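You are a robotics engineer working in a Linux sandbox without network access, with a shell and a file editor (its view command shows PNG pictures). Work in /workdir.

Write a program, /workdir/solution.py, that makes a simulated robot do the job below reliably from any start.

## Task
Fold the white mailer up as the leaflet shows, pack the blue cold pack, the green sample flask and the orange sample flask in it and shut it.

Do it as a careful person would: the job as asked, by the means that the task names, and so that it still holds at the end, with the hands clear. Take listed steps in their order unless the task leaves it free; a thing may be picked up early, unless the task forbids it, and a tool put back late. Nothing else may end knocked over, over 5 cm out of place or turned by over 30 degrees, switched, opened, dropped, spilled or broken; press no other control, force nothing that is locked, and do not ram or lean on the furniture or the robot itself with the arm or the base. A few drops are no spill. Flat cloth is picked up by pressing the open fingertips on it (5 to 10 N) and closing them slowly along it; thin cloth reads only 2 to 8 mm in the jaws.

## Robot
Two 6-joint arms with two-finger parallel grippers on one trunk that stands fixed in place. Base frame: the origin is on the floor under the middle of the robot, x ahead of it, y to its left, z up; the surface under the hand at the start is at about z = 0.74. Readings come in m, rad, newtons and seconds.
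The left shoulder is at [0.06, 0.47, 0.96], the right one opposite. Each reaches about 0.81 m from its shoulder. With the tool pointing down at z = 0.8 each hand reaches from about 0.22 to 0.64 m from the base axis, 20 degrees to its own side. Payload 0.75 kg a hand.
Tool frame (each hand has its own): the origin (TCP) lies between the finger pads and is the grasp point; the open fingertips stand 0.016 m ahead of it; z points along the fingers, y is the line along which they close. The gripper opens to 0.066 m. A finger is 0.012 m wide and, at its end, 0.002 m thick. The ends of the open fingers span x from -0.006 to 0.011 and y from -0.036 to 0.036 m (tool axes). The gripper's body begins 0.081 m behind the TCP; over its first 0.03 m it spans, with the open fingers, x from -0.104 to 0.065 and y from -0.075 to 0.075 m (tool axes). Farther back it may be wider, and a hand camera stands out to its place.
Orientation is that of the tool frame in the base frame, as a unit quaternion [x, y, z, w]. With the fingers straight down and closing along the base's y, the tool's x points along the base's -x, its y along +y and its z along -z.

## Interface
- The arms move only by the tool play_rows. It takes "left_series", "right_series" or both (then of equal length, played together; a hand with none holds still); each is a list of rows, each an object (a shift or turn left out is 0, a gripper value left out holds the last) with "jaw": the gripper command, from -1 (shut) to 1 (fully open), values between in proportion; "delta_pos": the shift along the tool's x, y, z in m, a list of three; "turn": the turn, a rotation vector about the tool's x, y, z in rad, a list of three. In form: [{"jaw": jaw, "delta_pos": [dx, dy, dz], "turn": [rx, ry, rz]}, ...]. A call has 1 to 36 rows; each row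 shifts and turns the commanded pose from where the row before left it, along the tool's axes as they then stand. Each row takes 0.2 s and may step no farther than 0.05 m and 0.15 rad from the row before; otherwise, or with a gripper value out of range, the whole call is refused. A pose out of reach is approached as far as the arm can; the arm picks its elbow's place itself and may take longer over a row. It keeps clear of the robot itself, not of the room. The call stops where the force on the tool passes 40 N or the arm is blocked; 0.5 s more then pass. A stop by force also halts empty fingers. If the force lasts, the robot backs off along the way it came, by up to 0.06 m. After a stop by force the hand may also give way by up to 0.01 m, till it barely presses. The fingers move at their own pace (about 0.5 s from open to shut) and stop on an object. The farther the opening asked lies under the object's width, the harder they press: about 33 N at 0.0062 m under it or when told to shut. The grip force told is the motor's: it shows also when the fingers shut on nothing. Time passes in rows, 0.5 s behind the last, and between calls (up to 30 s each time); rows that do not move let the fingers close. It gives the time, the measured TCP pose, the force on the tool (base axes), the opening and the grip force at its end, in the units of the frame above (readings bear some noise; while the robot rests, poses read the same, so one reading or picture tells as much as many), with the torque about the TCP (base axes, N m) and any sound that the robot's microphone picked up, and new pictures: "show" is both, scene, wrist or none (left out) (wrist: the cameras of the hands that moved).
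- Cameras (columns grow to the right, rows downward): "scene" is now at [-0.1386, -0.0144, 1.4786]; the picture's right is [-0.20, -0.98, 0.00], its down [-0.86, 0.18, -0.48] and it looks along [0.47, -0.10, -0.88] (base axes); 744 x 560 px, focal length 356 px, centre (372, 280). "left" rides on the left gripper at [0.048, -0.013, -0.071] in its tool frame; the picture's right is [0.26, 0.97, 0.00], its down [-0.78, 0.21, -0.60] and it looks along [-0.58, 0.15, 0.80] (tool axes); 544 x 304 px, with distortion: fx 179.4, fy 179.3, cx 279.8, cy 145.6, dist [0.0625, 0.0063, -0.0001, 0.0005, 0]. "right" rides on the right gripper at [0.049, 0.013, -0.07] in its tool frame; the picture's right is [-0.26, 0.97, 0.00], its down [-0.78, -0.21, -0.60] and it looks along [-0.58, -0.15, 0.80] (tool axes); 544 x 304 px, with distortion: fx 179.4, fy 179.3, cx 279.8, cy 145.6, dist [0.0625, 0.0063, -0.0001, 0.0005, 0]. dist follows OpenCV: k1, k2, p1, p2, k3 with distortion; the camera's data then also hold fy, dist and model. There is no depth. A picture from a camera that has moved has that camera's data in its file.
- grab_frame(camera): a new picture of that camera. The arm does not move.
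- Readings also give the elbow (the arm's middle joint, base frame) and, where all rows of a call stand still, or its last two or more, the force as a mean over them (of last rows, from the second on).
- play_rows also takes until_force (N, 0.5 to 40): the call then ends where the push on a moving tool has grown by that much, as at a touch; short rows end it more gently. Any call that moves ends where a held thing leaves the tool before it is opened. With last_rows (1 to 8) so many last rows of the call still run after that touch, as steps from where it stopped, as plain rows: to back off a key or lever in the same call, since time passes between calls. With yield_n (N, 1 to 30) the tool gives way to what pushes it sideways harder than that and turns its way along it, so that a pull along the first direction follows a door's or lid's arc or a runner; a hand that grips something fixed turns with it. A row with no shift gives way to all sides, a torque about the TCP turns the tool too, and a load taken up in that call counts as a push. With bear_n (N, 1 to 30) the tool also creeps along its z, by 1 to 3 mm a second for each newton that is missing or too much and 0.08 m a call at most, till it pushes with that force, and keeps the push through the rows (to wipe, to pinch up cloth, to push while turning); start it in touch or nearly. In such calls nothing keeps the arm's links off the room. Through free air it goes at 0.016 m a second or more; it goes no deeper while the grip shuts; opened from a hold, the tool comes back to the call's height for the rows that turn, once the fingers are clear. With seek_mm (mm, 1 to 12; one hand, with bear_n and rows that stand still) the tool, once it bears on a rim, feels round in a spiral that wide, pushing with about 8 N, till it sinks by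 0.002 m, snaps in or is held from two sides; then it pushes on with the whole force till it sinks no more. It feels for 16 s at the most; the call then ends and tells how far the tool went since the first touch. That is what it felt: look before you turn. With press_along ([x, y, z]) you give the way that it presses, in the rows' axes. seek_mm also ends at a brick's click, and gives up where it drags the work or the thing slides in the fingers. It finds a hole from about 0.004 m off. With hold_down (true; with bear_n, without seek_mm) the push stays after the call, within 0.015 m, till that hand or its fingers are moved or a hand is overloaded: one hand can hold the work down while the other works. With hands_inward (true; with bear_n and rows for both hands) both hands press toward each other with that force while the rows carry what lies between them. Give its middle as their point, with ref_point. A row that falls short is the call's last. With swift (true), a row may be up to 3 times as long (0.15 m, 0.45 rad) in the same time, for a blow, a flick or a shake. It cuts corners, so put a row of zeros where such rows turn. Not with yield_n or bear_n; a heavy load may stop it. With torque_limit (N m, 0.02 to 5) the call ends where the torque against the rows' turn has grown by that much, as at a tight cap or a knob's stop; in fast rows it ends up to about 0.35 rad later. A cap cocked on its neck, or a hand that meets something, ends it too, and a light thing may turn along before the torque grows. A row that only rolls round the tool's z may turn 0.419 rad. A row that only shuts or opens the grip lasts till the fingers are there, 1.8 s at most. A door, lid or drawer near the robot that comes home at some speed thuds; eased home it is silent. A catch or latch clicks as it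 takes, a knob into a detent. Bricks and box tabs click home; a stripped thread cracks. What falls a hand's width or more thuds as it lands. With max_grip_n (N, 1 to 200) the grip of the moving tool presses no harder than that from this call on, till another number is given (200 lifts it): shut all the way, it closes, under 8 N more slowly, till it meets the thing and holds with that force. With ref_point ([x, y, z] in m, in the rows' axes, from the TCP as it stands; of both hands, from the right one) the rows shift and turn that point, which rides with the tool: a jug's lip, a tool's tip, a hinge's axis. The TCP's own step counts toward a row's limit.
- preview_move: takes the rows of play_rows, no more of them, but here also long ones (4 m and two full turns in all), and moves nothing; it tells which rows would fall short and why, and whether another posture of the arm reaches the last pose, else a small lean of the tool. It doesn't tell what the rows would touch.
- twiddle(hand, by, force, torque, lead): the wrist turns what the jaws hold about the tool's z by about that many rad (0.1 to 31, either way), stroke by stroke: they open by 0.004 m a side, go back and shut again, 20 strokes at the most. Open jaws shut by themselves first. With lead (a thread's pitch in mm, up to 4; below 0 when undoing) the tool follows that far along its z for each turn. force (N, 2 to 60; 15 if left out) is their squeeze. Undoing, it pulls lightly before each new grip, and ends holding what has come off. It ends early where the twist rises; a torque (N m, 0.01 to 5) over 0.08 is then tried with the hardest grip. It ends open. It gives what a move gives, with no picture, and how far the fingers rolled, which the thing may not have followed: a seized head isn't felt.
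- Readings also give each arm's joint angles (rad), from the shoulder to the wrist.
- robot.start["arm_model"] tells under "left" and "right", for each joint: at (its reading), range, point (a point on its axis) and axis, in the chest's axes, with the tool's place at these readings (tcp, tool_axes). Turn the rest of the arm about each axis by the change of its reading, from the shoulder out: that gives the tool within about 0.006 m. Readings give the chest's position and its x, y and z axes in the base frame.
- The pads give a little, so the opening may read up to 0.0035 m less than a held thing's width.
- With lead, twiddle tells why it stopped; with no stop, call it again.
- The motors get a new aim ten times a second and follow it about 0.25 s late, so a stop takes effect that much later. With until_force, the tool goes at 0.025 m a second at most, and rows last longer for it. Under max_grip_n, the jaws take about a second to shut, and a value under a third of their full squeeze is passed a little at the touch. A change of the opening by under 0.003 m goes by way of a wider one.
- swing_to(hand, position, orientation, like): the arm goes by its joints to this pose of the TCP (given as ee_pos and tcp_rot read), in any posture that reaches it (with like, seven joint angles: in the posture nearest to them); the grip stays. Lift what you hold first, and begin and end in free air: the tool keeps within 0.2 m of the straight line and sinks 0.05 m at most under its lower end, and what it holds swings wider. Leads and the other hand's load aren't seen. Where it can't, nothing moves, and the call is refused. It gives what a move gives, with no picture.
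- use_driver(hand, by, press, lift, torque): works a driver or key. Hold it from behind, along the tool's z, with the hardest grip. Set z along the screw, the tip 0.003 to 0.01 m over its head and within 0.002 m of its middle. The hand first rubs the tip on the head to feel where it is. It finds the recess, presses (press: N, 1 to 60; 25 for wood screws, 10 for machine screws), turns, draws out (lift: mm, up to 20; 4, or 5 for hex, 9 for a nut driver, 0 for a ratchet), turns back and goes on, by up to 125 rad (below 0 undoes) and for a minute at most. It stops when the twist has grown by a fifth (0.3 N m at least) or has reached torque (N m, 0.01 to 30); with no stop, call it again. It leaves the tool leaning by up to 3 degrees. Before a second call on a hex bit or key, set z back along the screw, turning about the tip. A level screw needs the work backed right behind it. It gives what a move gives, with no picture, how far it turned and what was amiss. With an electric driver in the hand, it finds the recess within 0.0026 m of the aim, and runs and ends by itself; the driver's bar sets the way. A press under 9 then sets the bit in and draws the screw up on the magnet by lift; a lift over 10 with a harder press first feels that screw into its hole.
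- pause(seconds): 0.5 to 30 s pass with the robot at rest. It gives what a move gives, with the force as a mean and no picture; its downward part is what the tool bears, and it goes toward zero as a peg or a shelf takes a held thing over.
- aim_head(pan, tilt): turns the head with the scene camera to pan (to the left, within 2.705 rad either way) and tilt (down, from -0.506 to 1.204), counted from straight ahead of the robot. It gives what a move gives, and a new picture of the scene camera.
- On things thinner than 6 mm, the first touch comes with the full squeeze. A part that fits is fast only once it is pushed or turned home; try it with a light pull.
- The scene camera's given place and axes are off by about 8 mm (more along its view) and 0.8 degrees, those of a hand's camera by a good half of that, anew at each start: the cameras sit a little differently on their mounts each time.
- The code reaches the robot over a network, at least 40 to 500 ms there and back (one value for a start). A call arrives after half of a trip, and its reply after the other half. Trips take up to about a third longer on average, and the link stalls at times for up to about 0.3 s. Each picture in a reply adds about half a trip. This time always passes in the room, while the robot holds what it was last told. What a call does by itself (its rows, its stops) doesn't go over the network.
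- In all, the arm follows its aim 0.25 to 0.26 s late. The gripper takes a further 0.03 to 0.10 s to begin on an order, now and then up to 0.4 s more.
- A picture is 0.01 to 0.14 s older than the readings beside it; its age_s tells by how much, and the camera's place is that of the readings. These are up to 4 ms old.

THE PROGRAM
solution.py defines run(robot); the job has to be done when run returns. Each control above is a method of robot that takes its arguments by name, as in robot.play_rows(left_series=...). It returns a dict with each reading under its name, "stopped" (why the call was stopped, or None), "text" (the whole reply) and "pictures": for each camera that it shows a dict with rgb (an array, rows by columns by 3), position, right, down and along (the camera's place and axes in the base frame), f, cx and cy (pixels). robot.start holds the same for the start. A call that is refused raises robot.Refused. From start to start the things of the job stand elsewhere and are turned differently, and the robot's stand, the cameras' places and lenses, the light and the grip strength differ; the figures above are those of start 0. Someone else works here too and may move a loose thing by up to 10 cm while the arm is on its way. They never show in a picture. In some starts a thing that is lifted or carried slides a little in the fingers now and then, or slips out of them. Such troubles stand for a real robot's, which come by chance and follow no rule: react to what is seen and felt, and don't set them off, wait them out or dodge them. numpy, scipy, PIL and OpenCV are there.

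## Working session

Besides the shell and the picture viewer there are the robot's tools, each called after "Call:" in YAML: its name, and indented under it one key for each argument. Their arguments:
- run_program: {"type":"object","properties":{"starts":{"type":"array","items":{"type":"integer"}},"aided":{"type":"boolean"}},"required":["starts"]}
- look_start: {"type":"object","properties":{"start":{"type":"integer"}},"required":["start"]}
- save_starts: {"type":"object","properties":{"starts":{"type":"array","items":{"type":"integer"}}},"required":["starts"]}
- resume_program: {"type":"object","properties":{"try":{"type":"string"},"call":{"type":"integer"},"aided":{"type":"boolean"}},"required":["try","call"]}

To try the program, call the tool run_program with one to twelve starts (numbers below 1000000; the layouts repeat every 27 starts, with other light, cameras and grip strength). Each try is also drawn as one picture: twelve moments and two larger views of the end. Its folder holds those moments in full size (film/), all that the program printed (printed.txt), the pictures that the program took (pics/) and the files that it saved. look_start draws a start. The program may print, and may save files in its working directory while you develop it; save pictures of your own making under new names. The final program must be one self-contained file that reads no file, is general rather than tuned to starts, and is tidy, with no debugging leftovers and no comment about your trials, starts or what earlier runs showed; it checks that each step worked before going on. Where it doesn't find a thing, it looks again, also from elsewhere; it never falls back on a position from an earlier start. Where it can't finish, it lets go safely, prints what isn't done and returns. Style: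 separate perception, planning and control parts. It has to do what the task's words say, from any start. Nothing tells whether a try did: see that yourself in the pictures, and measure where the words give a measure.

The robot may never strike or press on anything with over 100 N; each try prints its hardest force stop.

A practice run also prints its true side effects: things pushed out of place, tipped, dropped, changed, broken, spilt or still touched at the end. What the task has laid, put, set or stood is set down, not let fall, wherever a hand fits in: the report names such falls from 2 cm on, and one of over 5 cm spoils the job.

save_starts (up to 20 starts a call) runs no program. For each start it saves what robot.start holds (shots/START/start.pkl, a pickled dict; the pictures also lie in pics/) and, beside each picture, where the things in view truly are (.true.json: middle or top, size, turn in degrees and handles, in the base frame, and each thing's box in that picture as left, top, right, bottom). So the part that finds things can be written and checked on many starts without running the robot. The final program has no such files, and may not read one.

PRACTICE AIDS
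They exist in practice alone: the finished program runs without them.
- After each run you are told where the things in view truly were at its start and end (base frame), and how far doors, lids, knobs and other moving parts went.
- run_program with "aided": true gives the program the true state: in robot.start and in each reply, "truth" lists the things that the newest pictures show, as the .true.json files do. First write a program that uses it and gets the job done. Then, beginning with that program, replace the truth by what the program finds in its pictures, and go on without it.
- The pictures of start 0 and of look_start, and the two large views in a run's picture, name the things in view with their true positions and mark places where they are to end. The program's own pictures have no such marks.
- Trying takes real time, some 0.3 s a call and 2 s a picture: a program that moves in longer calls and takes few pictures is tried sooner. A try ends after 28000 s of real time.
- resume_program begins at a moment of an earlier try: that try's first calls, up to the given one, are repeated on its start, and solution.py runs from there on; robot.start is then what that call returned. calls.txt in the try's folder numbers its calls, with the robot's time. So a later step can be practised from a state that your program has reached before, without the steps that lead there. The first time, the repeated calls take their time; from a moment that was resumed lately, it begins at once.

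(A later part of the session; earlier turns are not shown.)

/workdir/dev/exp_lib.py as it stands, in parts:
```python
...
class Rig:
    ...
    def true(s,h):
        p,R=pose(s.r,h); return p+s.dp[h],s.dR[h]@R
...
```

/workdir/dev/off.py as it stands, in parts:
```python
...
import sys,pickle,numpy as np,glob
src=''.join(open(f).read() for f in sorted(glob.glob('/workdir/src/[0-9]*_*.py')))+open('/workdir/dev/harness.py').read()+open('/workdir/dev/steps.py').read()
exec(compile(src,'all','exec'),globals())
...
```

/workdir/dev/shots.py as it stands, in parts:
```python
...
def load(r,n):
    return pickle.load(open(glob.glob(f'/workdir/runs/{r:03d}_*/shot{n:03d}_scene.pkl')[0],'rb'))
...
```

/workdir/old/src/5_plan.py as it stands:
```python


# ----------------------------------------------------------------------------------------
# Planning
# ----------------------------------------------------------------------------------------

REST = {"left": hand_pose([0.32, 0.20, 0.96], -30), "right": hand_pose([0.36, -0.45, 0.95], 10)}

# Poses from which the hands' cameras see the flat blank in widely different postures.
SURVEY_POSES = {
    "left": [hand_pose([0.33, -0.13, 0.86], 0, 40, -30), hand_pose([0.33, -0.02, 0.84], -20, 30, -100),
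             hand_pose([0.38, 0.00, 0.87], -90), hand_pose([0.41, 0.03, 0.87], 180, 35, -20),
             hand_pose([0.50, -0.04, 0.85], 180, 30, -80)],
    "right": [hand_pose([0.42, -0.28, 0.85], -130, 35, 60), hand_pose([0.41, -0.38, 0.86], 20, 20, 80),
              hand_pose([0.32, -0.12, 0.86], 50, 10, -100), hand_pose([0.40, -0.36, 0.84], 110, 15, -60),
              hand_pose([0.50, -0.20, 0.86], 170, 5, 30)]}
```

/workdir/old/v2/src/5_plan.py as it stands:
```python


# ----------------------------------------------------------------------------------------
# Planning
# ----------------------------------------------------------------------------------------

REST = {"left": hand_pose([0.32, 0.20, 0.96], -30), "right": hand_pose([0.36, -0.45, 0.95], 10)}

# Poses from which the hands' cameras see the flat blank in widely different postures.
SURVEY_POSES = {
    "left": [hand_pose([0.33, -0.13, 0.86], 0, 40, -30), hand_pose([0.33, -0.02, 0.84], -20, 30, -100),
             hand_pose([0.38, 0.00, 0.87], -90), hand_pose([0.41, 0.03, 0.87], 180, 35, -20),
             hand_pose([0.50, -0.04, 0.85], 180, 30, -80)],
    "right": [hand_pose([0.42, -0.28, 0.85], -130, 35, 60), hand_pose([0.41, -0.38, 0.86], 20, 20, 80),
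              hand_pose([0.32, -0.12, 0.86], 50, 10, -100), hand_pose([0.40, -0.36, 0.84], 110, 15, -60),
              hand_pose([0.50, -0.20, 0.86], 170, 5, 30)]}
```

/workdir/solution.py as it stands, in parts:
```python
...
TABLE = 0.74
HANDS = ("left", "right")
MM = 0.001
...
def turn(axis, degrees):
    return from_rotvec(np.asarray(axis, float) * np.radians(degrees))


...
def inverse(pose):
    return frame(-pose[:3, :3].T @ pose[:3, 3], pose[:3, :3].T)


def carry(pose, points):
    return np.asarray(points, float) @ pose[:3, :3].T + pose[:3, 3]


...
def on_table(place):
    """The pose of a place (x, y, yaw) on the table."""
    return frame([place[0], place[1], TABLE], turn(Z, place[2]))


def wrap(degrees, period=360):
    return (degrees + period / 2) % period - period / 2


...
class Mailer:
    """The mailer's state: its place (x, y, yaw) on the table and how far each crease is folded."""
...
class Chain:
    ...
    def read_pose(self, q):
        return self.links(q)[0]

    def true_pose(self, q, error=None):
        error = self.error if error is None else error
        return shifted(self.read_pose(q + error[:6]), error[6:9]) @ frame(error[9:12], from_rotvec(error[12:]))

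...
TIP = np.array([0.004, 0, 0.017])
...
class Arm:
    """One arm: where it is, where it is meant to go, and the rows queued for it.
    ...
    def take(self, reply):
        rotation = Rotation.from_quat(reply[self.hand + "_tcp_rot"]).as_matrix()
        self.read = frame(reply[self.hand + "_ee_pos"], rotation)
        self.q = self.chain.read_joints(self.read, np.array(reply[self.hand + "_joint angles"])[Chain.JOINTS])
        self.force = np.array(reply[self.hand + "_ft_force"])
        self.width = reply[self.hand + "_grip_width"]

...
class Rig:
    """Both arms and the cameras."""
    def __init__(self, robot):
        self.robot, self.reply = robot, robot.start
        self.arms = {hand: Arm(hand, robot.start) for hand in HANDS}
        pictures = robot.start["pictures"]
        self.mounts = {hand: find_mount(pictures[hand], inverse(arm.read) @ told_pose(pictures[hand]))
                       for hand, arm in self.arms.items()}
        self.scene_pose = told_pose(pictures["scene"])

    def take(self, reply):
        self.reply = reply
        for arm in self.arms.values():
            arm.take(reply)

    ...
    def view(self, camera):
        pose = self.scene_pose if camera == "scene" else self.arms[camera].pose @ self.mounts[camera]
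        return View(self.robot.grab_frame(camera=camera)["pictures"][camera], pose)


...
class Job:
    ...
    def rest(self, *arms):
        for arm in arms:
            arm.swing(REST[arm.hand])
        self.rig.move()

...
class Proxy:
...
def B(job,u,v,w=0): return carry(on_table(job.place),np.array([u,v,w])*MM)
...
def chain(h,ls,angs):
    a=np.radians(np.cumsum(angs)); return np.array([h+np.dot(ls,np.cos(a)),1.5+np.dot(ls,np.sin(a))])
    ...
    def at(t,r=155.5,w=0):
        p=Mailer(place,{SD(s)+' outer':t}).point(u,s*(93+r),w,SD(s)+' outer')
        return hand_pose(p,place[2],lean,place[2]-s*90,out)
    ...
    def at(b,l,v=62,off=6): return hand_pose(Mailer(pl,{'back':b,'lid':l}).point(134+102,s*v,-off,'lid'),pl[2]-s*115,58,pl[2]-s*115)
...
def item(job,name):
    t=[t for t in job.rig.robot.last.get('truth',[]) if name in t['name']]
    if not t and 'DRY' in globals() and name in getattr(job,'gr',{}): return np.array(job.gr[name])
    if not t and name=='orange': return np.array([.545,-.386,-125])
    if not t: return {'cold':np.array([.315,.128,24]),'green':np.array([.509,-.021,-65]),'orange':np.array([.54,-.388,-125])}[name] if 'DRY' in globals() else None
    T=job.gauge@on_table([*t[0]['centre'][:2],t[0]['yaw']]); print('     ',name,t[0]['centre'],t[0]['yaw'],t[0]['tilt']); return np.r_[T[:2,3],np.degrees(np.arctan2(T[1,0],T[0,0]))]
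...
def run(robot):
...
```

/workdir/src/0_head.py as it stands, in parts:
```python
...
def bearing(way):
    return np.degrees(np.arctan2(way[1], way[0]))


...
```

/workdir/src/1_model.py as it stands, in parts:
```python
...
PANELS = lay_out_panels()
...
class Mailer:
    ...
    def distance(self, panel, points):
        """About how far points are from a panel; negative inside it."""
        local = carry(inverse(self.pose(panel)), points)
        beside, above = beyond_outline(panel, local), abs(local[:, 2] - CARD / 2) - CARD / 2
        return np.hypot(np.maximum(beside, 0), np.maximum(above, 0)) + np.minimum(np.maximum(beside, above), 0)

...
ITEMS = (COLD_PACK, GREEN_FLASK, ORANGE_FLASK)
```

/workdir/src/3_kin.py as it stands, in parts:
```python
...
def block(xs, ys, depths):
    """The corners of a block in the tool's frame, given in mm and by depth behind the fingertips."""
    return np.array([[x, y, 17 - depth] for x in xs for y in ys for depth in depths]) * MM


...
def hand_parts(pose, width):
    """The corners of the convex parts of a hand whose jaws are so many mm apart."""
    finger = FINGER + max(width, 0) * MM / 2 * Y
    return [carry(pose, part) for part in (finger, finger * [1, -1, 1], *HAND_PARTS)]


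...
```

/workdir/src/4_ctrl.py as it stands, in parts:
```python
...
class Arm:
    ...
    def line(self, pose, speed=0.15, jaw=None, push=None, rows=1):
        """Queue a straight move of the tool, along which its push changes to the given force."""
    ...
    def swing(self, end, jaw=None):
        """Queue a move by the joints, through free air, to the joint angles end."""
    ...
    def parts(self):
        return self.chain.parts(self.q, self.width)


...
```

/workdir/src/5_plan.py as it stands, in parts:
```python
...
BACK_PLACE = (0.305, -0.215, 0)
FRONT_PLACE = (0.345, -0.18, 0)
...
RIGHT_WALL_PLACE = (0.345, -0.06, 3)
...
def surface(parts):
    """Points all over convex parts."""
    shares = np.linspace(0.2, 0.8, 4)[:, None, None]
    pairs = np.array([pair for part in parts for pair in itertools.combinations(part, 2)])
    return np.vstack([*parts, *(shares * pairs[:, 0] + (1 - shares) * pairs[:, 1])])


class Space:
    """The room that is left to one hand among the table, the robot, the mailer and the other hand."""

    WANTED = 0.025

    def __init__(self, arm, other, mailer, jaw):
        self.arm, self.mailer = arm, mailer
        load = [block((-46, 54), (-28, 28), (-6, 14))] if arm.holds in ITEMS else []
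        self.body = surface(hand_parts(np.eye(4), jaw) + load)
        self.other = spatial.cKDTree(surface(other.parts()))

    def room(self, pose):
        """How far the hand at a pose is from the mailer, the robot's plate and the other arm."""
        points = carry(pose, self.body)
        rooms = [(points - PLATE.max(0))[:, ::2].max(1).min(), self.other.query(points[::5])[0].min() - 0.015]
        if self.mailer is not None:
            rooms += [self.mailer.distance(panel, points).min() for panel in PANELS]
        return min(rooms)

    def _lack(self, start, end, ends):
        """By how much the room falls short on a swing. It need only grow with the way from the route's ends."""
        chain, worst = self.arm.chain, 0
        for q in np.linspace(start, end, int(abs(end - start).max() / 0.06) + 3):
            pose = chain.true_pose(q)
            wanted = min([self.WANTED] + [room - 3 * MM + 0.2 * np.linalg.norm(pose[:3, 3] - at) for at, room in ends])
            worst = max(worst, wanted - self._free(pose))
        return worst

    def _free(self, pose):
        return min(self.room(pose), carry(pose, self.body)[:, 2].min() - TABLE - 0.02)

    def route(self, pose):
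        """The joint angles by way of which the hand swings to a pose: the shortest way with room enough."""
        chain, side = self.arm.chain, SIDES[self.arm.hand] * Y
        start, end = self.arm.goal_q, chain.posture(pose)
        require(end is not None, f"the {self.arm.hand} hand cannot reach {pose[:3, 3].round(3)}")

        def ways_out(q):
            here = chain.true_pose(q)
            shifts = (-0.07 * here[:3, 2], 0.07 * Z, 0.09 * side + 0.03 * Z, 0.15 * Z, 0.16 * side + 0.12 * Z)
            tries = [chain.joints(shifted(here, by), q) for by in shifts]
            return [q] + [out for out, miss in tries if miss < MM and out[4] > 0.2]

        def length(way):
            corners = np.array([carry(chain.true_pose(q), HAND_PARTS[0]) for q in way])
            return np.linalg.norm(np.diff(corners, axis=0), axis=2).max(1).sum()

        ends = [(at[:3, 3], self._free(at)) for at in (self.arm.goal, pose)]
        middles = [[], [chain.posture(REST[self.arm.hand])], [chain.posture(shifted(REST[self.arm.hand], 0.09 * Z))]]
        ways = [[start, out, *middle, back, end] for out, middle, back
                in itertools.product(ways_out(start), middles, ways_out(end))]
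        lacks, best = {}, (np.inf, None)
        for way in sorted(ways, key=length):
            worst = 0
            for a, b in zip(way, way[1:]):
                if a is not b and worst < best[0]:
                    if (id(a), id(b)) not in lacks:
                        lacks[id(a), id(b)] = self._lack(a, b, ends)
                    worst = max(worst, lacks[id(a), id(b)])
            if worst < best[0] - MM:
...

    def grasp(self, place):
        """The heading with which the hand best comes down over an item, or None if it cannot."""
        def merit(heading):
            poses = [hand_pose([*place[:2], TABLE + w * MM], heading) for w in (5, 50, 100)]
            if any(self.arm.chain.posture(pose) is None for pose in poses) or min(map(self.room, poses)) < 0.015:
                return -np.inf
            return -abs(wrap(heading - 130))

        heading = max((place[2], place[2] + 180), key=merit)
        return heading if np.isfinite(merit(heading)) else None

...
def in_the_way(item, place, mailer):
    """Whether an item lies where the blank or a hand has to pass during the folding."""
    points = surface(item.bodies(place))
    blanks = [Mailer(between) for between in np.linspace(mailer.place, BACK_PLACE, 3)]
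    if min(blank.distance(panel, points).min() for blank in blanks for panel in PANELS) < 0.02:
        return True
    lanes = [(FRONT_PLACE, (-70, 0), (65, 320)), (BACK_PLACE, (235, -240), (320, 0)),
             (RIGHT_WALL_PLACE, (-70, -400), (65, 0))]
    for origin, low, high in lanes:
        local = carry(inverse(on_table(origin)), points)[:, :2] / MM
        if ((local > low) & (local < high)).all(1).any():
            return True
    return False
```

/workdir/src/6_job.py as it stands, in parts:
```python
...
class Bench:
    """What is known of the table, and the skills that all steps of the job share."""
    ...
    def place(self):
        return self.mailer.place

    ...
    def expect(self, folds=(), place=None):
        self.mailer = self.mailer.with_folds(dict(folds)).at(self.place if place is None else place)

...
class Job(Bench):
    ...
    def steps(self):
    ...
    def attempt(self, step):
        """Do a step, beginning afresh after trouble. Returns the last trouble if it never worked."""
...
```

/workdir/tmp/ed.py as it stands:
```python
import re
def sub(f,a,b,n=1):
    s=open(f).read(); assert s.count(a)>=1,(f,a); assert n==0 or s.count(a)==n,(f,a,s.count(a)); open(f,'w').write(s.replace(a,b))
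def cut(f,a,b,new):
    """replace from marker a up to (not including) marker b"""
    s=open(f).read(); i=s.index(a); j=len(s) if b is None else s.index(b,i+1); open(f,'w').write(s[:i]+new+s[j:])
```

```bash
cd /workdir; cat > dev/h2.py <<'E'


# ------------------------------------------------------------------ dev harness
import sys, os, pickle, time, glob, traceback
np.set_printoptions(precision=1, suppress=True, linewidth=220)
SHORT={'front wall':'F','back wall':'B','left front ear':'LFe','right front ear':'RFe','left back ear':'LBe','right back ear':'RBe','left outer wall':'Lo','left wall top':'Lt','left inner wall':'Li','right outer wall':'Ro','right wall top':'Rt','right inner wall':'Ri','lid':'lid','left lid wing':'Lw','right lid wing':'Rw','tuck flap':'flap'}
LONG={'F':'front','B':'back','LFe':'left front ear','RFe':'right front ear','LBe':'left back ear','RBe':'right back ear','Lo':'left outer','Lt':'left top','Li':'left inner','Ro':'right outer','Rt':'right top','Ri':'right inner','lid':'lid','Lw':'left wing','Rw':'right wing','flap':'flap'}
ABBR={v:k for k,v in LONG.items()}
PIV={'left outer wall':(0,93),'right outer wall':(0,-93),'back wall':(59,0),'front wall':(-59,0)}
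def tplace(r):
    T={t['name']:t for t in r.get('truth',[])}
    if 'white mailer' not in T: return None
    m=T['white mailer']; A=[(0,0)]; B=[m['centre'][:2]]
    for k,v in PIV.items():
        if 'white mailer '+k in T: A.append(v); B.append(T['white mailer '+k]['pivot'][:2])
    A=np.array(A)*MM; B=np.array(B); a=A-A.mean(0); b=B-B.mean(0)
    yaw=np.degrees(np.arctan2((a[:,0]*b[:,1]-a[:,1]*b[:,0]).sum(),(a*b).sum())) if len(A)>2 else wrap(m['yaw']+90)
    return np.r_[B.mean(0)-turn(Z,yaw)[:2,:2]@A.mean(0),yaw]
def tang(r):
    T={t['name']:t for t in r.get('truth',[])}
    return {v:T['white mailer '+k]['now'] for k,v in SHORT.items() if 'white mailer '+k in T}
def pl(p): return '-' if p is None else f'({p[0]*1e3:.0f} {p[1]*1e3:.0f} {p[2]:.1f})'
class H: job=None; n=0; last={}; t=0; out=None; gauge=None; watch=(); stage=''; t0=time.time(); px=None
def log(*a): print(*a,file=H.out,flush=True)
def gauged(p):
    if p is None or H.gauge is None: return p
    T=H.gauge@on_table(p); return np.r_[T[:2,3],bearing(T[:,0])]
def where(depth=2):
    fs=[f for f in traceback.extract_stack()[:-1] if f.name in JOBFN]
    return '>'.join(f.name for f in fs[-depth:])
def tstr(r):
    p=tplace(r); T={t['name']:t for t in r.get('truth',[])}
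    return pl(gauged(p))+(f" tilt {T['white mailer']['tilt']}" if p is not None and T['white mailer']['tilt']>1 else '')+''.join(f' {k}={v:.0f}' for k,v in tang(r).items() if abs(v)>=1.5)
class Proxy:
    def __init__(s,robot): s._r=robot; s.start=robot.start; s.Refused=robot.Refused
    def __getattr__(s,name):
        f=getattr(s._r,name)
        def call(**k):
            job=H.job; w=where(); watch=name=='play_rows' and any(x in where(9).split('>') for x in H.watch)
            r=f(**k,**({'show':'scene'} if watch else {})); H.n+=1; H.last=r; H.t=r.get('time_s',H.t)
            if name=='play_rows' and job:
                o=f"  #{H.n} {w}"; P=gauged(tplace(r)) if watch else None
                if P is None and job.mailer: P=job.place
                inb=(lambda p:(carry(inverse(on_table(P)),p)*1e3).round().astype(int)) if P is not None else (lambda p:((p-TABLE*Z)*1e3).round().astype(int))
                for h,a in job.arms.items():
                    if h+'_series' in k:
                        a.take(r); o+=f" {h[0].upper()}{len(k[h+'_series'])} {inb(a.tip)} e{inb(a.tip)-inb(carry(a.goal,TIP))} F{a.force.round().astype(int)} w{a.width:.1f}"
                extra=[l[:150] for l in r['text'].split('\n') if any(x in l for x in ('heard','out of reach'))]
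                if r.get('stopped'): extra.append(r['stopped'][:110])
                log(re.sub(' +',' ',o).replace('[ ','['),tstr(r) if watch else '',*(['!!']+extra if extra else []))
            if r.get('pictures') and job:
                for c,p in r['pictures'].items():
                    pose=job.rig.scene_pose if c=='scene' else job.arms[c].pose@job.rig.mounts[c]
                    pickle.dump(dict(n=H.n,cam=c,pic=p,pose=pose,truth=r.get('truth'),arms={h:(a.pose,a.width*MM,a.q) for h,a in job.arms.items()},gauge=H.gauge,
                        mailer=job.mailer and (job.place,job.mailer.folds)),open(f'shot{H.n:03d}_{c}.pkl','wb'))
            return r
        return call
JOBFN={k for c in (Bench,Job) for k in vars(c)}-{'run','attempt','__init__'}
class Pk(pickle.Pickler):
    def persistent_id(s,o):
        if isinstance(o,Proxy): return 'robot'
        if isinstance(o,Item): return 'item:'+o.name
        if isinstance(o,type) and globals().get(o.__name__) is o and o.__module__==Job.__module__: return 'cls:'+o.__name__
class Up(pickle.Unpickler):
    def persistent_load(s,i):
        return H.px if i=='robot' else globals()[i[4:]] if i[:4]=='cls:' else next(x for x in ITEMS if x.name==i[5:])
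def checkpoint(job,index):
    r=job.rig.robot.pause(seconds=.5)
    with open(f'ck{H.n:03d}.pkl','wb') as f: Pk(f).dump(dict(job=job,index=index,n=H.n,gauge=H.gauge))
    pickle.dump(np.r_[r['left_ee_pos'],r['right_ee_pos'],r['time_s']*1e-4],open(f'key{H.n:03d}.pkl','wb'))
def _wrap(cls,name):
    def deco(g):
        f=getattr(cls,name); setattr(cls,name,lambda s,*a,**k: g(f,s,*a,**k))
    return deco
@_wrap(Tracker,'locate')
def _(f,s,*a):
    r=f(s,*a); H.misfits=getattr(H,'misfits',[])+[round(r[1],3)]; return r
@_wrap(Bench,'look')
def _(f,job,doubts=(),**k):
    H.misfits=[]
    try: f(job,doubts,**k)
    finally:
        p=gauged(tplace(H.last)); A=tang(H.last)
        log(f'L #{H.n} t{H.t:.0f} {where(3).replace(">look","")}',pl(job.place),'err',pl(None if p is None else job.place-p),*[f"{ABBR[c]}={job.mailer.folds[c]:.0f}/{A.get(ABBR[c],np.nan):.0f}" for c in dict(doubts)],'mis',*H.misfits,'|',
            *[f'{k}={v:.0f}' for k,v in A.items() if LONG[k] not in dict(doubts) and abs(v-job.mailer.folds[LONG[k]])>4])
_spot=spot_item
def spot_item(view,palette,item,*a):
    r=_spot(view,palette,item,*a); t=[t for t in H.last.get('truth',[]) if t['name'] in item.name]; p=gauged([*t[0]['centre'][:2],t[0]['yaw']]) if t else None
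    log(f'I #{H.n}',item.name.split()[1],list(H.last.get('pictures',[])),pl(r),'true',pl(p),t[0]['tilt'] if t else ''); return r
_require=require
def require(c,complaint):
    if not c: log(f'T #{H.n} TROUBLE {where(4)}: {complaint}')
    _require(c,complaint)
@_wrap(Space,'route')
def _(f,s,pose):
    t=time.time(); r=f(s,pose); qs=[s.arm.goal_q]+r; ends=[(at[:3,3],s._free(at)) for at in (s.arm.goal,pose)]; lack=max(s._lack(a,b,ends) for a,b in zip(qs,qs[1:]))
    if lack>.004 or len(r)>1: log(('R ' if lack>.01 else '  ')+f'route {where()} {s.arm.hand} legs {len(r)} lack {lack*1e3:.0f} ends {[round(e[1]*1e3) for e in ends]} {time.time()-t:.1f}s')
    return r
def dev(robot,stop=None,watch=(),tries=4):
    H.out=open('log.txt','w'); H.px=Proxy(robot); H.watch=watch; first=0; s=robot.start
    if s['time_s']>5:
        key=np.r_[s['left_ee_pos'],s['right_ee_pos'],s['time_s']*1e-4]
        d,f=min((np.linalg.norm(pickle.load(open(f,'rb'))-key),f) for f in glob.glob('/workdir/runs/*/key*.pkl'))
        ck=Up(open(f.replace('key','ck'),'rb')).load(); job,first,H.n,H.gauge=ck['job'],ck['index'],ck['n'],ck['gauge']; log('S resumed',f,round(d,4))
        for a in job.arms.values(): a.take(s)
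    else: job=Job(H.px)
    H.job=job; steps=job.steps()
    for i,(name,step) in list(enumerate(steps))[first:stop]:
        if i>first: checkpoint(job,i)
        log(f'S ck#{H.n} t{H.t:.0f} real {time.time()-H.t0:.0f} step {i}: {name}')
        count=[0]
        def once():
            count[0]+=1
            if count[0]>tries: raise StopIteration
            return step()
        try: c=job.attempt(once)
        except StopIteration: c='gave up'
        except Exception: log('T CRASH',traceback.format_exc()); return
        if i==0 and not c and tplace(H.last) is not None: H.gauge=on_table(job.place)@inverse(on_table(tplace(H.last))); log('S blank',pl(job.place),'true',pl(tplace(H.last)))
        if c: log('T FAILED',name,c); print('FAILED',name,c); return
    if stop: checkpoint(job,stop)
    job.rig.view('scene'); log(f'S END ck#{H.n-1} t{H.t:.0f} real {time.time()-H.t0:.0f}',tstr(H.last))
E
cat > dev/mk.sh <<'E'
# usage: sh dev/mk.sh "args of dev()"   |  sh dev/mk.sh final
cd /workdir
if [ "$1" = final ]; then cat src/[0-9]*_*.py > solution.py; else
cat src/[0-9]*_*.py dev/h2.py > solution.py; printf "def run(robot): dev(robot,$1)\n" >> solution.py; fi
n=$(ls -d runs/* | tail -1 | sed 's/runs.//;s/_.*//'); cp solution.py tmp/hist/sol_after_$n.py; python3 -m py_compile solution.py
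E
cat > dev/l.sh <<'E'
# usage: sh dev/l.sh [run number] [grep pattern]
d=$(ls -d /workdir/runs/$1* | tail -1); echo $d; grep -E "${2:-^[A-Z]|!!}" $d/log.txt | cut -c1-${3:-210}
E
cat > dev/dry.py <<'E'
"""kinematic dry run of the whole job with perception stubbed out: python3 dev/dry.py [start]"""
import sys,os,traceback,pickle,glob,json,numpy as np
os.makedirs('/workdir/tmp/dry',exist_ok=True); os.chdir('/workdir/tmp/dry')
exec(compile(''.join(open(f).read() for f in sorted(glob.glob('/workdir/src/[0-9]*_*.py')))+open('/workdir/dev/h2.py').read(),'all','exec'),globals())
N=int(sys.argv[1]) if len(sys.argv)>1 else 13
S=pickle.load(open(f'/workdir/shots/{N}/start.pkl','rb')); TR={}
for f in glob.glob(f'/workdir/shots/{N}/pics/*.true.json'):
    j=json.load(open(f)); TR.update({t['name']:t for t in (j if isinstance(j,list) else next(v for v in j.values() if isinstance(v,list)))})
IT={i:next((np.r_[t['centre'][:2],t['yaw']] for n,t in TR.items() if n in i.name),np.array(d)) for i,d in zip(ITEMS,([.38,.09,0],[.53,0,30],[.5,-.44,60]))}
LOW=[]
class Fake:
    class Refused(Exception): pass
    start=S; t=0; w={'left':.066,'right':.066}
    def reply(s):
        r={'time_s':s.t,'stopped':None,'text':''}
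        for h,a in H.job.arms.items():
            P=a.chain.read_pose(a.goal_q); q=np.zeros(7); q[[0,1,3,4,5,6]]=a.goal_q
            r.update({h+'_ee_pos':P[:3,3],h+'_tcp_rot':Rotation.from_matrix(P[:3,:3]).as_quat(),h+'_joint angles':q,h+'_ft_force':-a.push,h+'_grip_width':s.w[h]})
        return r
    def play_rows(s,**k):
        for h in HANDS:
            for r in k.get(h+'_series',[]):
                if 'jaw' in r: s.w[h]=(r['jaw']+1)*.033
        s.t+=.2*len(k.get('left_series') or k['right_series'])+.7; return s.reply()
    def pause(s,seconds): return s.reply()
    def grab_frame(s,camera): return {'pictures':{},'text':''}
_step=Arm._step
def step(a,q,jaw=None):
    lim=min((q-a.chain.limits[:,0]).min(),(a.chain.limits[:,1]-q).min())
    if abs(q[4])<.24 or lim<.06: log('X singular/limit',a.hand,where(),q.round(2).tolist())
    p=surface(hand_parts(a.chain.true_pose(q),a.width)); LOW.append((where(9),p[p[:,2]<TABLE+.026]))
    _step(a,q,jaw)
Arm._step=step
def survey(j): j.rest(j.left,j.right); j.mailer=Mailer(tplace({'truth':list(TR.values())})); j.tracker=1
Job.survey=survey; Bench.look=lambda j,*a,**k: None; Bench.check_grip=lambda *a: None
Rig.view=lambda *a: None; Bench.find=lambda j,i: IT[i]; shows_in_box=lambda *a: True; Bench.palettes=None
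def spot_item(v,p,i): return IT[i]
_drag=Space.drag
def sdrag(s,a,b):
    H.poses=r=_drag(s,a,b); return r or None
Space.drag=sdrag
_conf=Bench.confirm
def conf(j,arm,item,place,pose):
    j.palettes=dict.fromkeys(HANDS); r=_conf(j,arm,item,place,pose)
    if where(1)=='drag': IT[item]=np.r_[carry(H.poses[1],TIP)[:2],place[2]]; log('I drag',item,arm.hand,pl(place),pl(IT[item]))
    return r
Bench.confirm=conf
_bb=Job.bring_blank
def bb(j): _bb(j); j.expect(place=BACK_PLACE)
Job.bring_blank=bb
checkpoint=lambda *a: None
dev(Fake(),stop=int(sys.argv[2]) if len(sys.argv)>2 else None,tries=1); pickle.dump(LOW,open('low.pkl','wb'))
os.system("grep -E '^[A-Z]|^  [A-Z] ' log.txt | uniq -w 45 | cut -c1-170")
E
time python3 dev/dry.py 13 2>&1 | tail -60
```

```text
S ck#0 t0 real 1 step 0: find the flat mailer
S ck#2 t4 real 2 step 1: make room for the folding
I drag the blue cold pack left (355 93 11.0) (415 115 11.0)
I drag the green sample flask right (508 -24 -65.0) (520 50 -65.0)
I drag the orange sample flask right (545 -453 -124.0) (470 -460 -124.0)
S ck#20 t36 real 5 step 2: fold up the back wall
X singular/limit left fold_back [1.02, 0.51, 1.9, 1.4, 0.22, -0.36]
X singular/limit left fold_back [1.07, 0.47, 1.94, 1.61, 0.12, -0.59]
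X singular/limit left fold_back [1.02, 0.51, 1.9, 1.4, 0.22, -0.36]
S ck#60 t99 real 7 step 3: fold up the front wall
S ck#74 t121 real 9 step 4: fold the left wall over its ears
S ck#127 t213 real 15 step 5: fold the right wall over its ears
S ck#177 t295 real 20 step 6: pack the blue cold pack
I drag the blue cold pack left (415 115 11.0) (380 -20 11.0)
R route set_in>travel right legs 1 lack 21 ends [-21, 17] 6.4s
S ck#197 t341 real 39 step 7: pack the green sample flask
I drag the green sample flask left (520 50 -65.0) (380 -20 -65.0)
R route set_in>travel right legs 1 lack 26 ends [-21, 17] 7.9s
S ck#212 t379 real 61 step 8: pack the orange sample flask
R route set_in>travel right legs 2 lack 11 ends [-21, 17] 8.1s
S ck#225 t409 real 71 step 9: fold the lid's wings
S ck#247 t449 real 74 step 10: tuck the flap in and shut the lid
S END ck#273 t502 real 77 -
real	1m19.027s
user	1m18.455s
sys	0m0.426s
```

```bash
cd /workdir; cat > tmp/dbg.py <<'E'
s=open('/workdir/dev/dry.py').read()
s=s.replace("checkpoint=lambda","""_l=Space._lack
def lk(s,a,b,ends):
    r=_l(s,a,b,ends)
    if 'set_in' in where(4) and H.n<200: print(((s.arm.chain.true_pose(a)[:3,3]-TABLE*Z)*1e3).round(),((s.arm.chain.true_pose(b)[:3,3]-TABLE*Z)*1e3).round(),round(r*1e3),a.round(1),b.round(1))
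    return r
Space._lack=lk
checkpoint=lambda""")
exec(s)
E
python3 tmp/dbg.py 13 7 | head -14
```

```text
S ck#0 t0 real 1 step 0: find the flat mailer
S ck#2 t4 real 2 step 1: make room for the folding
I drag the blue cold pack left (355 93 11.0) (415 115 11.0)
I drag the green sample flask right (508 -24 -65.0) (520 50 -65.0)
I drag the orange sample flask right (545 -453 -124.0) (470 -460 -124.0)
S ck#20 t36 real 5 step 2: fold up the back wall
X singular/limit left fold_back [1.02, 0.51, 1.9, 1.4, 0.22, -0.36]
X singular/limit left fold_back [1.07, 0.47, 1.94, 1.61, 0.12, -0.59]
X singular/limit left fold_back [1.02, 0.51, 1.9, 1.4, 0.22, -0.36]
S ck#60 t99 real 7 step 3: fold up the front wall
S ck#74 t121 real 8 step 4: fold the left wall over its ears
S ck#127 t213 real 14 step 5: fold the right wall over its ears
S ck#177 t295 real 17 step 6: pack the blue cold pack
I drag the blue cold pack left (415 115 11.0) (380 -20 11.0)
```

```bash
cd /workdir; python3 tmp/dbg.py 13 7 | grep '^\[' | head -16
```

```text
[376. -21.  22.] [ 334. -256.  121.] 21 [ 1.   0.9  1.1 -0.   1.1 -2.4] [ 0.7  0.2  2.1 -0.   0.9 -2.5]
[376. -21.  22.] [ 376. -111.   52.] 0 [ 1.   0.9  1.1 -0.   1.1 -2.4] [ 0.8  0.7  1.5 -0.   1.  -2.5]
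[ 376. -111.   52.] [ 334. -256.  121.] 20 [ 0.8  0.7  1.5 -0.   1.  -2.5] [ 0.7  0.2  2.1 -0.   0.9 -2.5]
[376. -21.  22.] [ 376. -181.  142.] 17 [ 1.   0.9  1.1 -0.   1.1 -2.4] [ 0.7  0.4  1.7 -0.   1.1 -2.6]
[ 376. -181.  142.] [ 334. -256.  121.] 23 [ 0.7  0.4  1.7 -0.   1.1 -2.6] [ 0.7  0.2  2.1 -0.   0.9 -2.5]
[376. -21.  22.] [376. -21.  92.] 0 [ 1.   0.9  1.1 -0.   1.1 -2.4] [ 1.   0.8  1.  -0.   1.3 -2.4]
[376. -21.  92.] [ 334. -256.  121.] 22 [ 1.   0.8  1.  -0.   1.3 -2.4] [ 0.7  0.2  2.1 -0.   0.9 -2.5]
[376. -21.  22.] [376. -21.  92.] 0 [ 1.   0.9  1.1 -0.   1.1 -2.4] [ 1.   0.8  1.  -0.   1.3 -2.4]
[376. -21.  92.] [ 334. -256.  121.] 22 [ 1.   0.8  1.  -0.   1.3 -2.4] [ 0.7  0.2  2.1 -0.   0.9 -2.5]
[376. -21.  22.] [ 334. -256.  191.] 24 [ 1.   0.9  1.1 -0.   1.1 -2.4] [ 0.7  0.1  2.  -0.   1.1 -2.5]
[376. -21.  22.] [ 334. -256.  191.] 24 [ 1.   0.9  1.1 -0.   1.1 -2.4] [ 0.7  0.1  2.  -0.   1.1 -2.5]
[ 376. -111.   52.] [ 334. -256.  191.] 23 [ 0.8  0.7  1.5 -0.   1.  -2.5] [ 0.7  0.1  2.  -0.   1.1 -2.5]
[ 376. -111.   52.] [ 334. -256.  191.] 23 [ 0.8  0.7  1.5 -0.   1.  -2.5] [ 0.7  0.1  2.  -0.   1.1 -2.5]
[ 376. -181.  142.] [ 334. -256.  191.] 26 [ 0.7  0.4  1.7 -0.   1.1 -2.6] [ 0.7  0.1  2.  -0.   1.1 -2.5]
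[ 376. -181.  142.] [ 334. -256.  191.] 26 [ 0.7  0.4  1.7 -0.   1.1 -2.6] [ 0.7  0.1  2.  -0.   1.1 -2.5]
[376. -21.  22.] [376. -21. 172.] 0 [ 1.   0.9  1.1 -0.   1.1 -2.4] [ 1.   0.8  0.9 -0.   1.5 -2.4]
```

```bash
cd /workdir; python3 - <<'E'
exec(open('/workdir/tmp/ed.py').read())
f='/workdir/src/5_plan.py'
cut(f,'    def _lack(self','    def route(','''    def _rooms(self, pose):
        """The room beside the hand, and that beyond an item's height under it."""
        return np.array([self.room(pose), carry(pose, self.body)[:, 2].min() - TABLE - 0.01])

    def _lack(self, start, end, ends):
        """By how much the room falls short on a swing. It need only grow with the way from the route's ends."""
        worst = 0
        for q in np.linspace(start, end, int(abs(end - start).max() / 0.05) + 3):
            pose = self.arm.chain.true_pose(q)
            wanted = np.min([rooms - 4 * MM + 0.1 * np.linalg.norm(pose[:3, 3] - at) for at, rooms in ends], 0)
            worst = max(worst, *(np.minimum(wanted, self.WANTED) - self._rooms(pose)))
        return worst

''')
sub(f,"self._free(at)","self._rooms(at)")
sub(f,"shifts = (-0.07 * here[:3, 2], 0.07 * Z, 0.09 * side + 0.03 * Z, 0.15 * Z, 0.16 * side + 0.12 * Z)","""shifts = (-0.07 * here[:3, 2], 0.07 * Z, 0.09 * side + 0.03 * Z, 0.03 * Z - 0.05 * X, 0.15 * Z,
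                      0.12 * Z - 0.08 * X, 0.16 * side + 0.12 * Z)""")
sub('/workdir/dev/h2.py',"s._free(at)","s._rooms(at)");sub('/workdir/dev/h2.py',"round(e[1]*1e3) for e in ends","round(e[1][0]*1e3) for e in ends")
E
python3 dev/dry.py 13 | grep -v "^S"; grep route tmp/dry/log.txt | cut -c1-110 | awk '$7>2 || $9>3' | head -30; python3 - <<'E'
import pickle,numpy as np,cv2
L=pickle.load(open('/workdir/tmp/dry/low.pkl','rb')); im=np.full((600,1000,3),255,np.uint8)
P=lambda x,y:(int((.35-y)*1000),int((.72-x)*1000))
for x in np.arange(.2,.71,.1): cv2.line(im,P(x,.35),P(x,-.65),(220,)*3); cv2.putText(im,f'{x:.1f}',P(x,.35),0,.5,(0,0,0))
for y in np.arange(-.6,.31,.1): cv2.line(im,P(.12,y),P(.72,y),(220,)*3); cv2.putText(im,f'{y:.1f}',P(.125,y),0,.5,(0,0,0))
for w,p in L:
    if 'drag' in w or 'pack' in w: continue
    c=(0,0,255) if 'back' in w else (255,0,0) if 'left_wall' in w else (0,150,0)
    for q in p: cv2.circle(im,P(*q[:2]),1,c)
cv2.imwrite('/workdir/tmp/m1.png',im)
E
```

```text
I drag the blue cold pack left (355 93 11.0) (415 115 11.0)
I drag the green sample flask right (508 -24 -65.0) (520 50 -65.0)
I drag the orange sample flask right (545 -453 -124.0) (470 -460 -124.0)
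X singular/limit left fold_back [1.02, 0.51, 1.9, 1.4, 0.22, -0.36]
X singular/limit left fold_back [1.07, 0.47, 1.94, 1.61, 0.12, -0.59]
X singular/limit left fold_back [1.02, 0.51, 1.9, 1.4, 0.22, -0.36]
I drag the blue cold pack left (415 115 11.0) (380 -20 11.0)
I drag the green sample flask left (520 50 -65.0) (380 -20 -65.0)
  route fold_front>travel right legs 2 lack 0 ends [-1, 66] 1.8s
  route fold_ears>travel left legs 2 lack 0 ends [13, 15] 1.1s
  route fold_ears>travel left legs 3 lack 0 ends [25, 27] 2.5s
  route fold_ears>travel left legs 2 lack 0 ends [5, 18] 3.2s
  route fold_left_wall>travel left legs 2 lack 0 ends [30, 82] 1.7s
  route fold_ears>travel right legs 2 lack 0 ends [58, 34] 1.6s
  route fold_ears>travel right legs 2 lack 0 ends [49, 42] 0.7s
  route rest>travel right legs 2 lack 0 ends [35, 62] 2.0s
  route confirm>travel right legs 3 lack 0 ends [62, 43] 18.9s
  route set_in>travel right legs 3 lack 0 ends [42, 17] 4.6s
  route rest>travel right legs 3 lack 0 ends [28, 62] 5.2s
  route confirm>travel right legs 3 lack 0 ends [62, 29] 10.7s
  route set_in>travel right legs 3 lack 0 ends [58, 17] 11.1s
  route confirm>travel right legs 2 lack 0 ends [35, 151] 0.7s
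  route set_in>travel right legs 3 lack 0 ends [142, 17] 15.8s
  route fold_wings>travel right legs 3 lack 0 ends [28, 39] 2.8s
  route fold_wings>travel right legs 2 lack 0 ends [31, 37] 0.7s
  route shut>travel right legs 2 lack 0 ends [36, 22] 1.5s
```

View /workdir/tmp/m1.png

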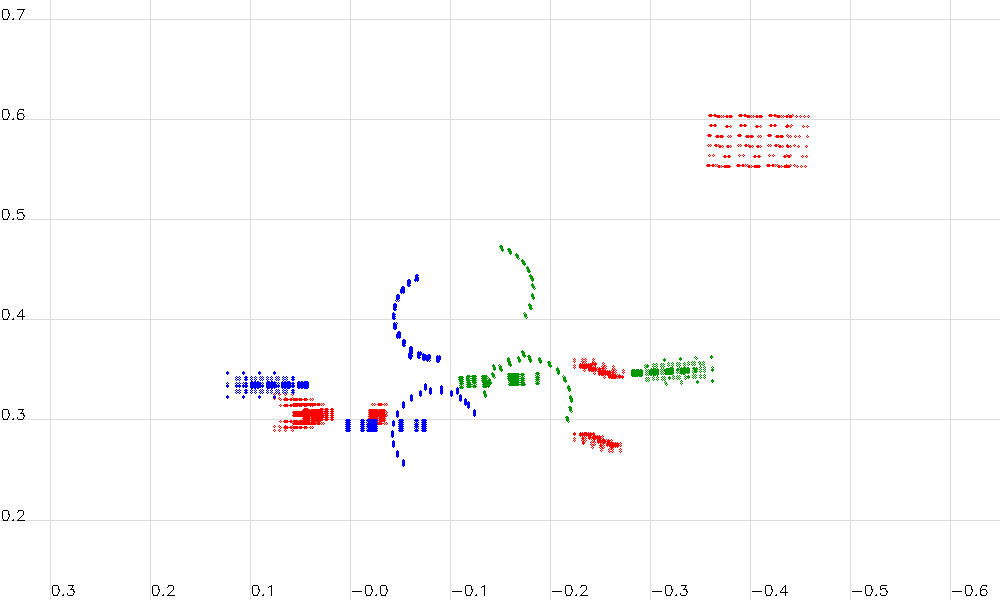

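```bash
cd /workdir; python3 - <<'E'
exec(open('/workdir/tmp/ed.py').read())
f='/workdir/src/5_plan.py'
cut(f,'    WANTED = 0.025','    def _rooms(','''    WANTED, AMPLE = 0.025, 0.04

    def __init__(self, arm, other, mailer, jaw):
        load = [block((-46, 54), (-28, 28), (-6, 14))] if arm.holds in ITEMS else []
        self.arm, self.mailer, self.body = arm, mailer, surface(hand_parts(np.eye(4), jaw) + load)
        self.other = spatial.cKDTree(surface(other.parts()))
        corners = {panel: mailer.corners(panel) for panel in PANELS} if mailer else {}
        self.bounds = {panel: (at.min(0) - self.AMPLE, at.max(0) + self.AMPLE) for panel, at in corners.items()}

    def room(self, pose):
        """How far the hand at a pose is from the mailer, the robot's plate and the other arm, if not amply."""
        points = carry(pose, self.body)
        least, most = points.min(0), points.max(0)
        rooms = [self.AMPLE, np.maximum(points[:, 0] - PLATE[-1, 0], points[:, 2] - PLATE[-1, 2]).min(),
                 self.other.query(points[::5], distance_upper_bound=0.06)[0].min() - 0.015]
        rooms += [self.mailer.distance(panel, points).min() for panel, (low, high) in self.bounds.items()
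                  if (least < high).all() and (most > low).all()]
        return min(rooms)

''')
cut(f,'    def _lack(self','    def route(','''    def _lack(self, start, end, ends, too_much=np.inf):
        """By how much the room falls short on a swing. It need only grow with the way from the route's ends."""
        worst, path = 0, np.linspace(start, end, int(abs(end - start).max() / 0.05) + 3)
        for q in itertools.chain(path[2::3], path[1::3], path[::3]):
            pose = self.arm.chain.true_pose(q)
            wanted = np.min([rooms - 4 * MM + 0.1 * np.linalg.norm(pose[:3, 3] - at) for at, rooms in ends], 0)
            worst = max(worst, *(np.minimum(wanted, self.WANTED) - self._rooms(pose)))
            if worst >= too_much:
                break
        return worst

''')
cut(f,'        lacks, best = {}','    def grasp(','''        ways.sort(key=length)
        for allowed in np.array([1, 6, 12, 18, 24, np.inf]) * MM:
            clear = {}
            for way in ways:
                legs = {(id(a), id(b)): (a, b) for a, b in zip(way, way[1:]) if a is not b}
                for key, leg in legs.items():
                    if key not in clear and all(clear.get(other, True) for other in legs):
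                        clear[key] = self._lack(*leg, ends, allowed) < allowed
                if all(clear.get(key) for key in legs):
                    return [b for _, b in legs.values()]

''')
sub(f,'''        def length(way):
            corners = np.array([carry(chain.true_pose(q), HAND_PARTS[0]) for q in way])
            return np.linalg.norm(np.diff(corners, axis=0), axis=2).max(1).sum()
''','''        def length(way):
            return np.linalg.norm(np.diff(way, axis=0) * [1, 1, 0.7, 0.3, 0.4, 0.2], axis=1).sum()
''')
sub(f,'''    lanes = [(FRONT_PLACE, (-70, 0), (65, 320)), (BACK_PLACE, (235, -240), (320, 0)),
             (RIGHT_WALL_PLACE, (-70, -400), (65, 0))]
''','''    lanes = [(FRONT_PLACE, (-65, 0), (65, 255)), (FRONT_PLACE, (-70, 250), (22, 320)), (BACK_PLACE, (235, -260), (315, 0))]
''')
sub(f,"[Mailer(between) for between in np.linspace","[Mailer(passing) for passing in np.linspace")
E
time python3 dev/dry.py 13 | grep -v "^S"; grep route tmp/dry/log.txt | cut -c1-110 | awk '$7>1 || $9>3' | head -30; sh dev/mk.sh ""
```

```text
I drag the blue cold pack left (355 93 11.0) (415 115 11.0)
I drag the green sample flask right (508 -24 -65.0) (520 50 -65.0)
I drag the orange sample flask right (545 -453 -124.0) (470 -460 -124.0)
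X singular/limit left fold_back [1.02, 0.51, 1.9, 1.4, 0.22, -0.36]
X singular/limit left fold_back [1.07, 0.47, 1.94, 1.61, 0.12, -0.59]
X singular/limit left fold_back [1.02, 0.51, 1.9, 1.4, 0.22, -0.36]
I drag the blue cold pack left (415 115 11.0) (380 -20 11.0)
I drag the green sample flask left (520 50 -65.0) (380 -20 -65.0)
  route fold_front>travel right legs 2 lack 0 ends [-1, 40] 0.5s
  route fold_ears>travel left legs 2 lack 0 ends [13, 15] 0.2s
  route fold_ears>travel left legs 3 lack 0 ends [25, 27] 0.4s
  route fold_ears>travel left legs 2 lack 0 ends [5, 18] 0.3s
  route fold_left_wall>travel left legs 2 lack 0 ends [30, 40] 0.3s
  route fold_ears>travel right legs 2 lack 0 ends [40, 34] 0.3s
  route fold_ears>travel right legs 2 lack 0 ends [40, 40] 0.2s
  route rest>travel right legs 2 lack 0 ends [35, 40] 0.6s
  route confirm>travel right legs 3 lack 0 ends [40, 40] 1.0s
  route set_in>travel right legs 3 lack 0 ends [40, 17] 0.5s
  route rest>travel right legs 3 lack 0 ends [28, 40] 0.7s
  route confirm>travel right legs 3 lack 0 ends [40, 29] 0.7s
  route set_in>travel right legs 3 lack 0 ends [40, 17] 0.5s
  route confirm>travel right legs 2 lack 0 ends [35, 40] 0.3s
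  route set_in>travel right legs 3 lack 0 ends [40, 17] 1.5s
  route fold_wings>travel right legs 3 lack 0 ends [28, 39] 0.5s
  route fold_wings>travel right legs 2 lack 0 ends [31, 37] 0.1s
  route shut>travel right legs 2 lack 0 ends [36, 22] 0.4s
real	0m33.727s
user	0m31.775s
sys	0m0.503s
```

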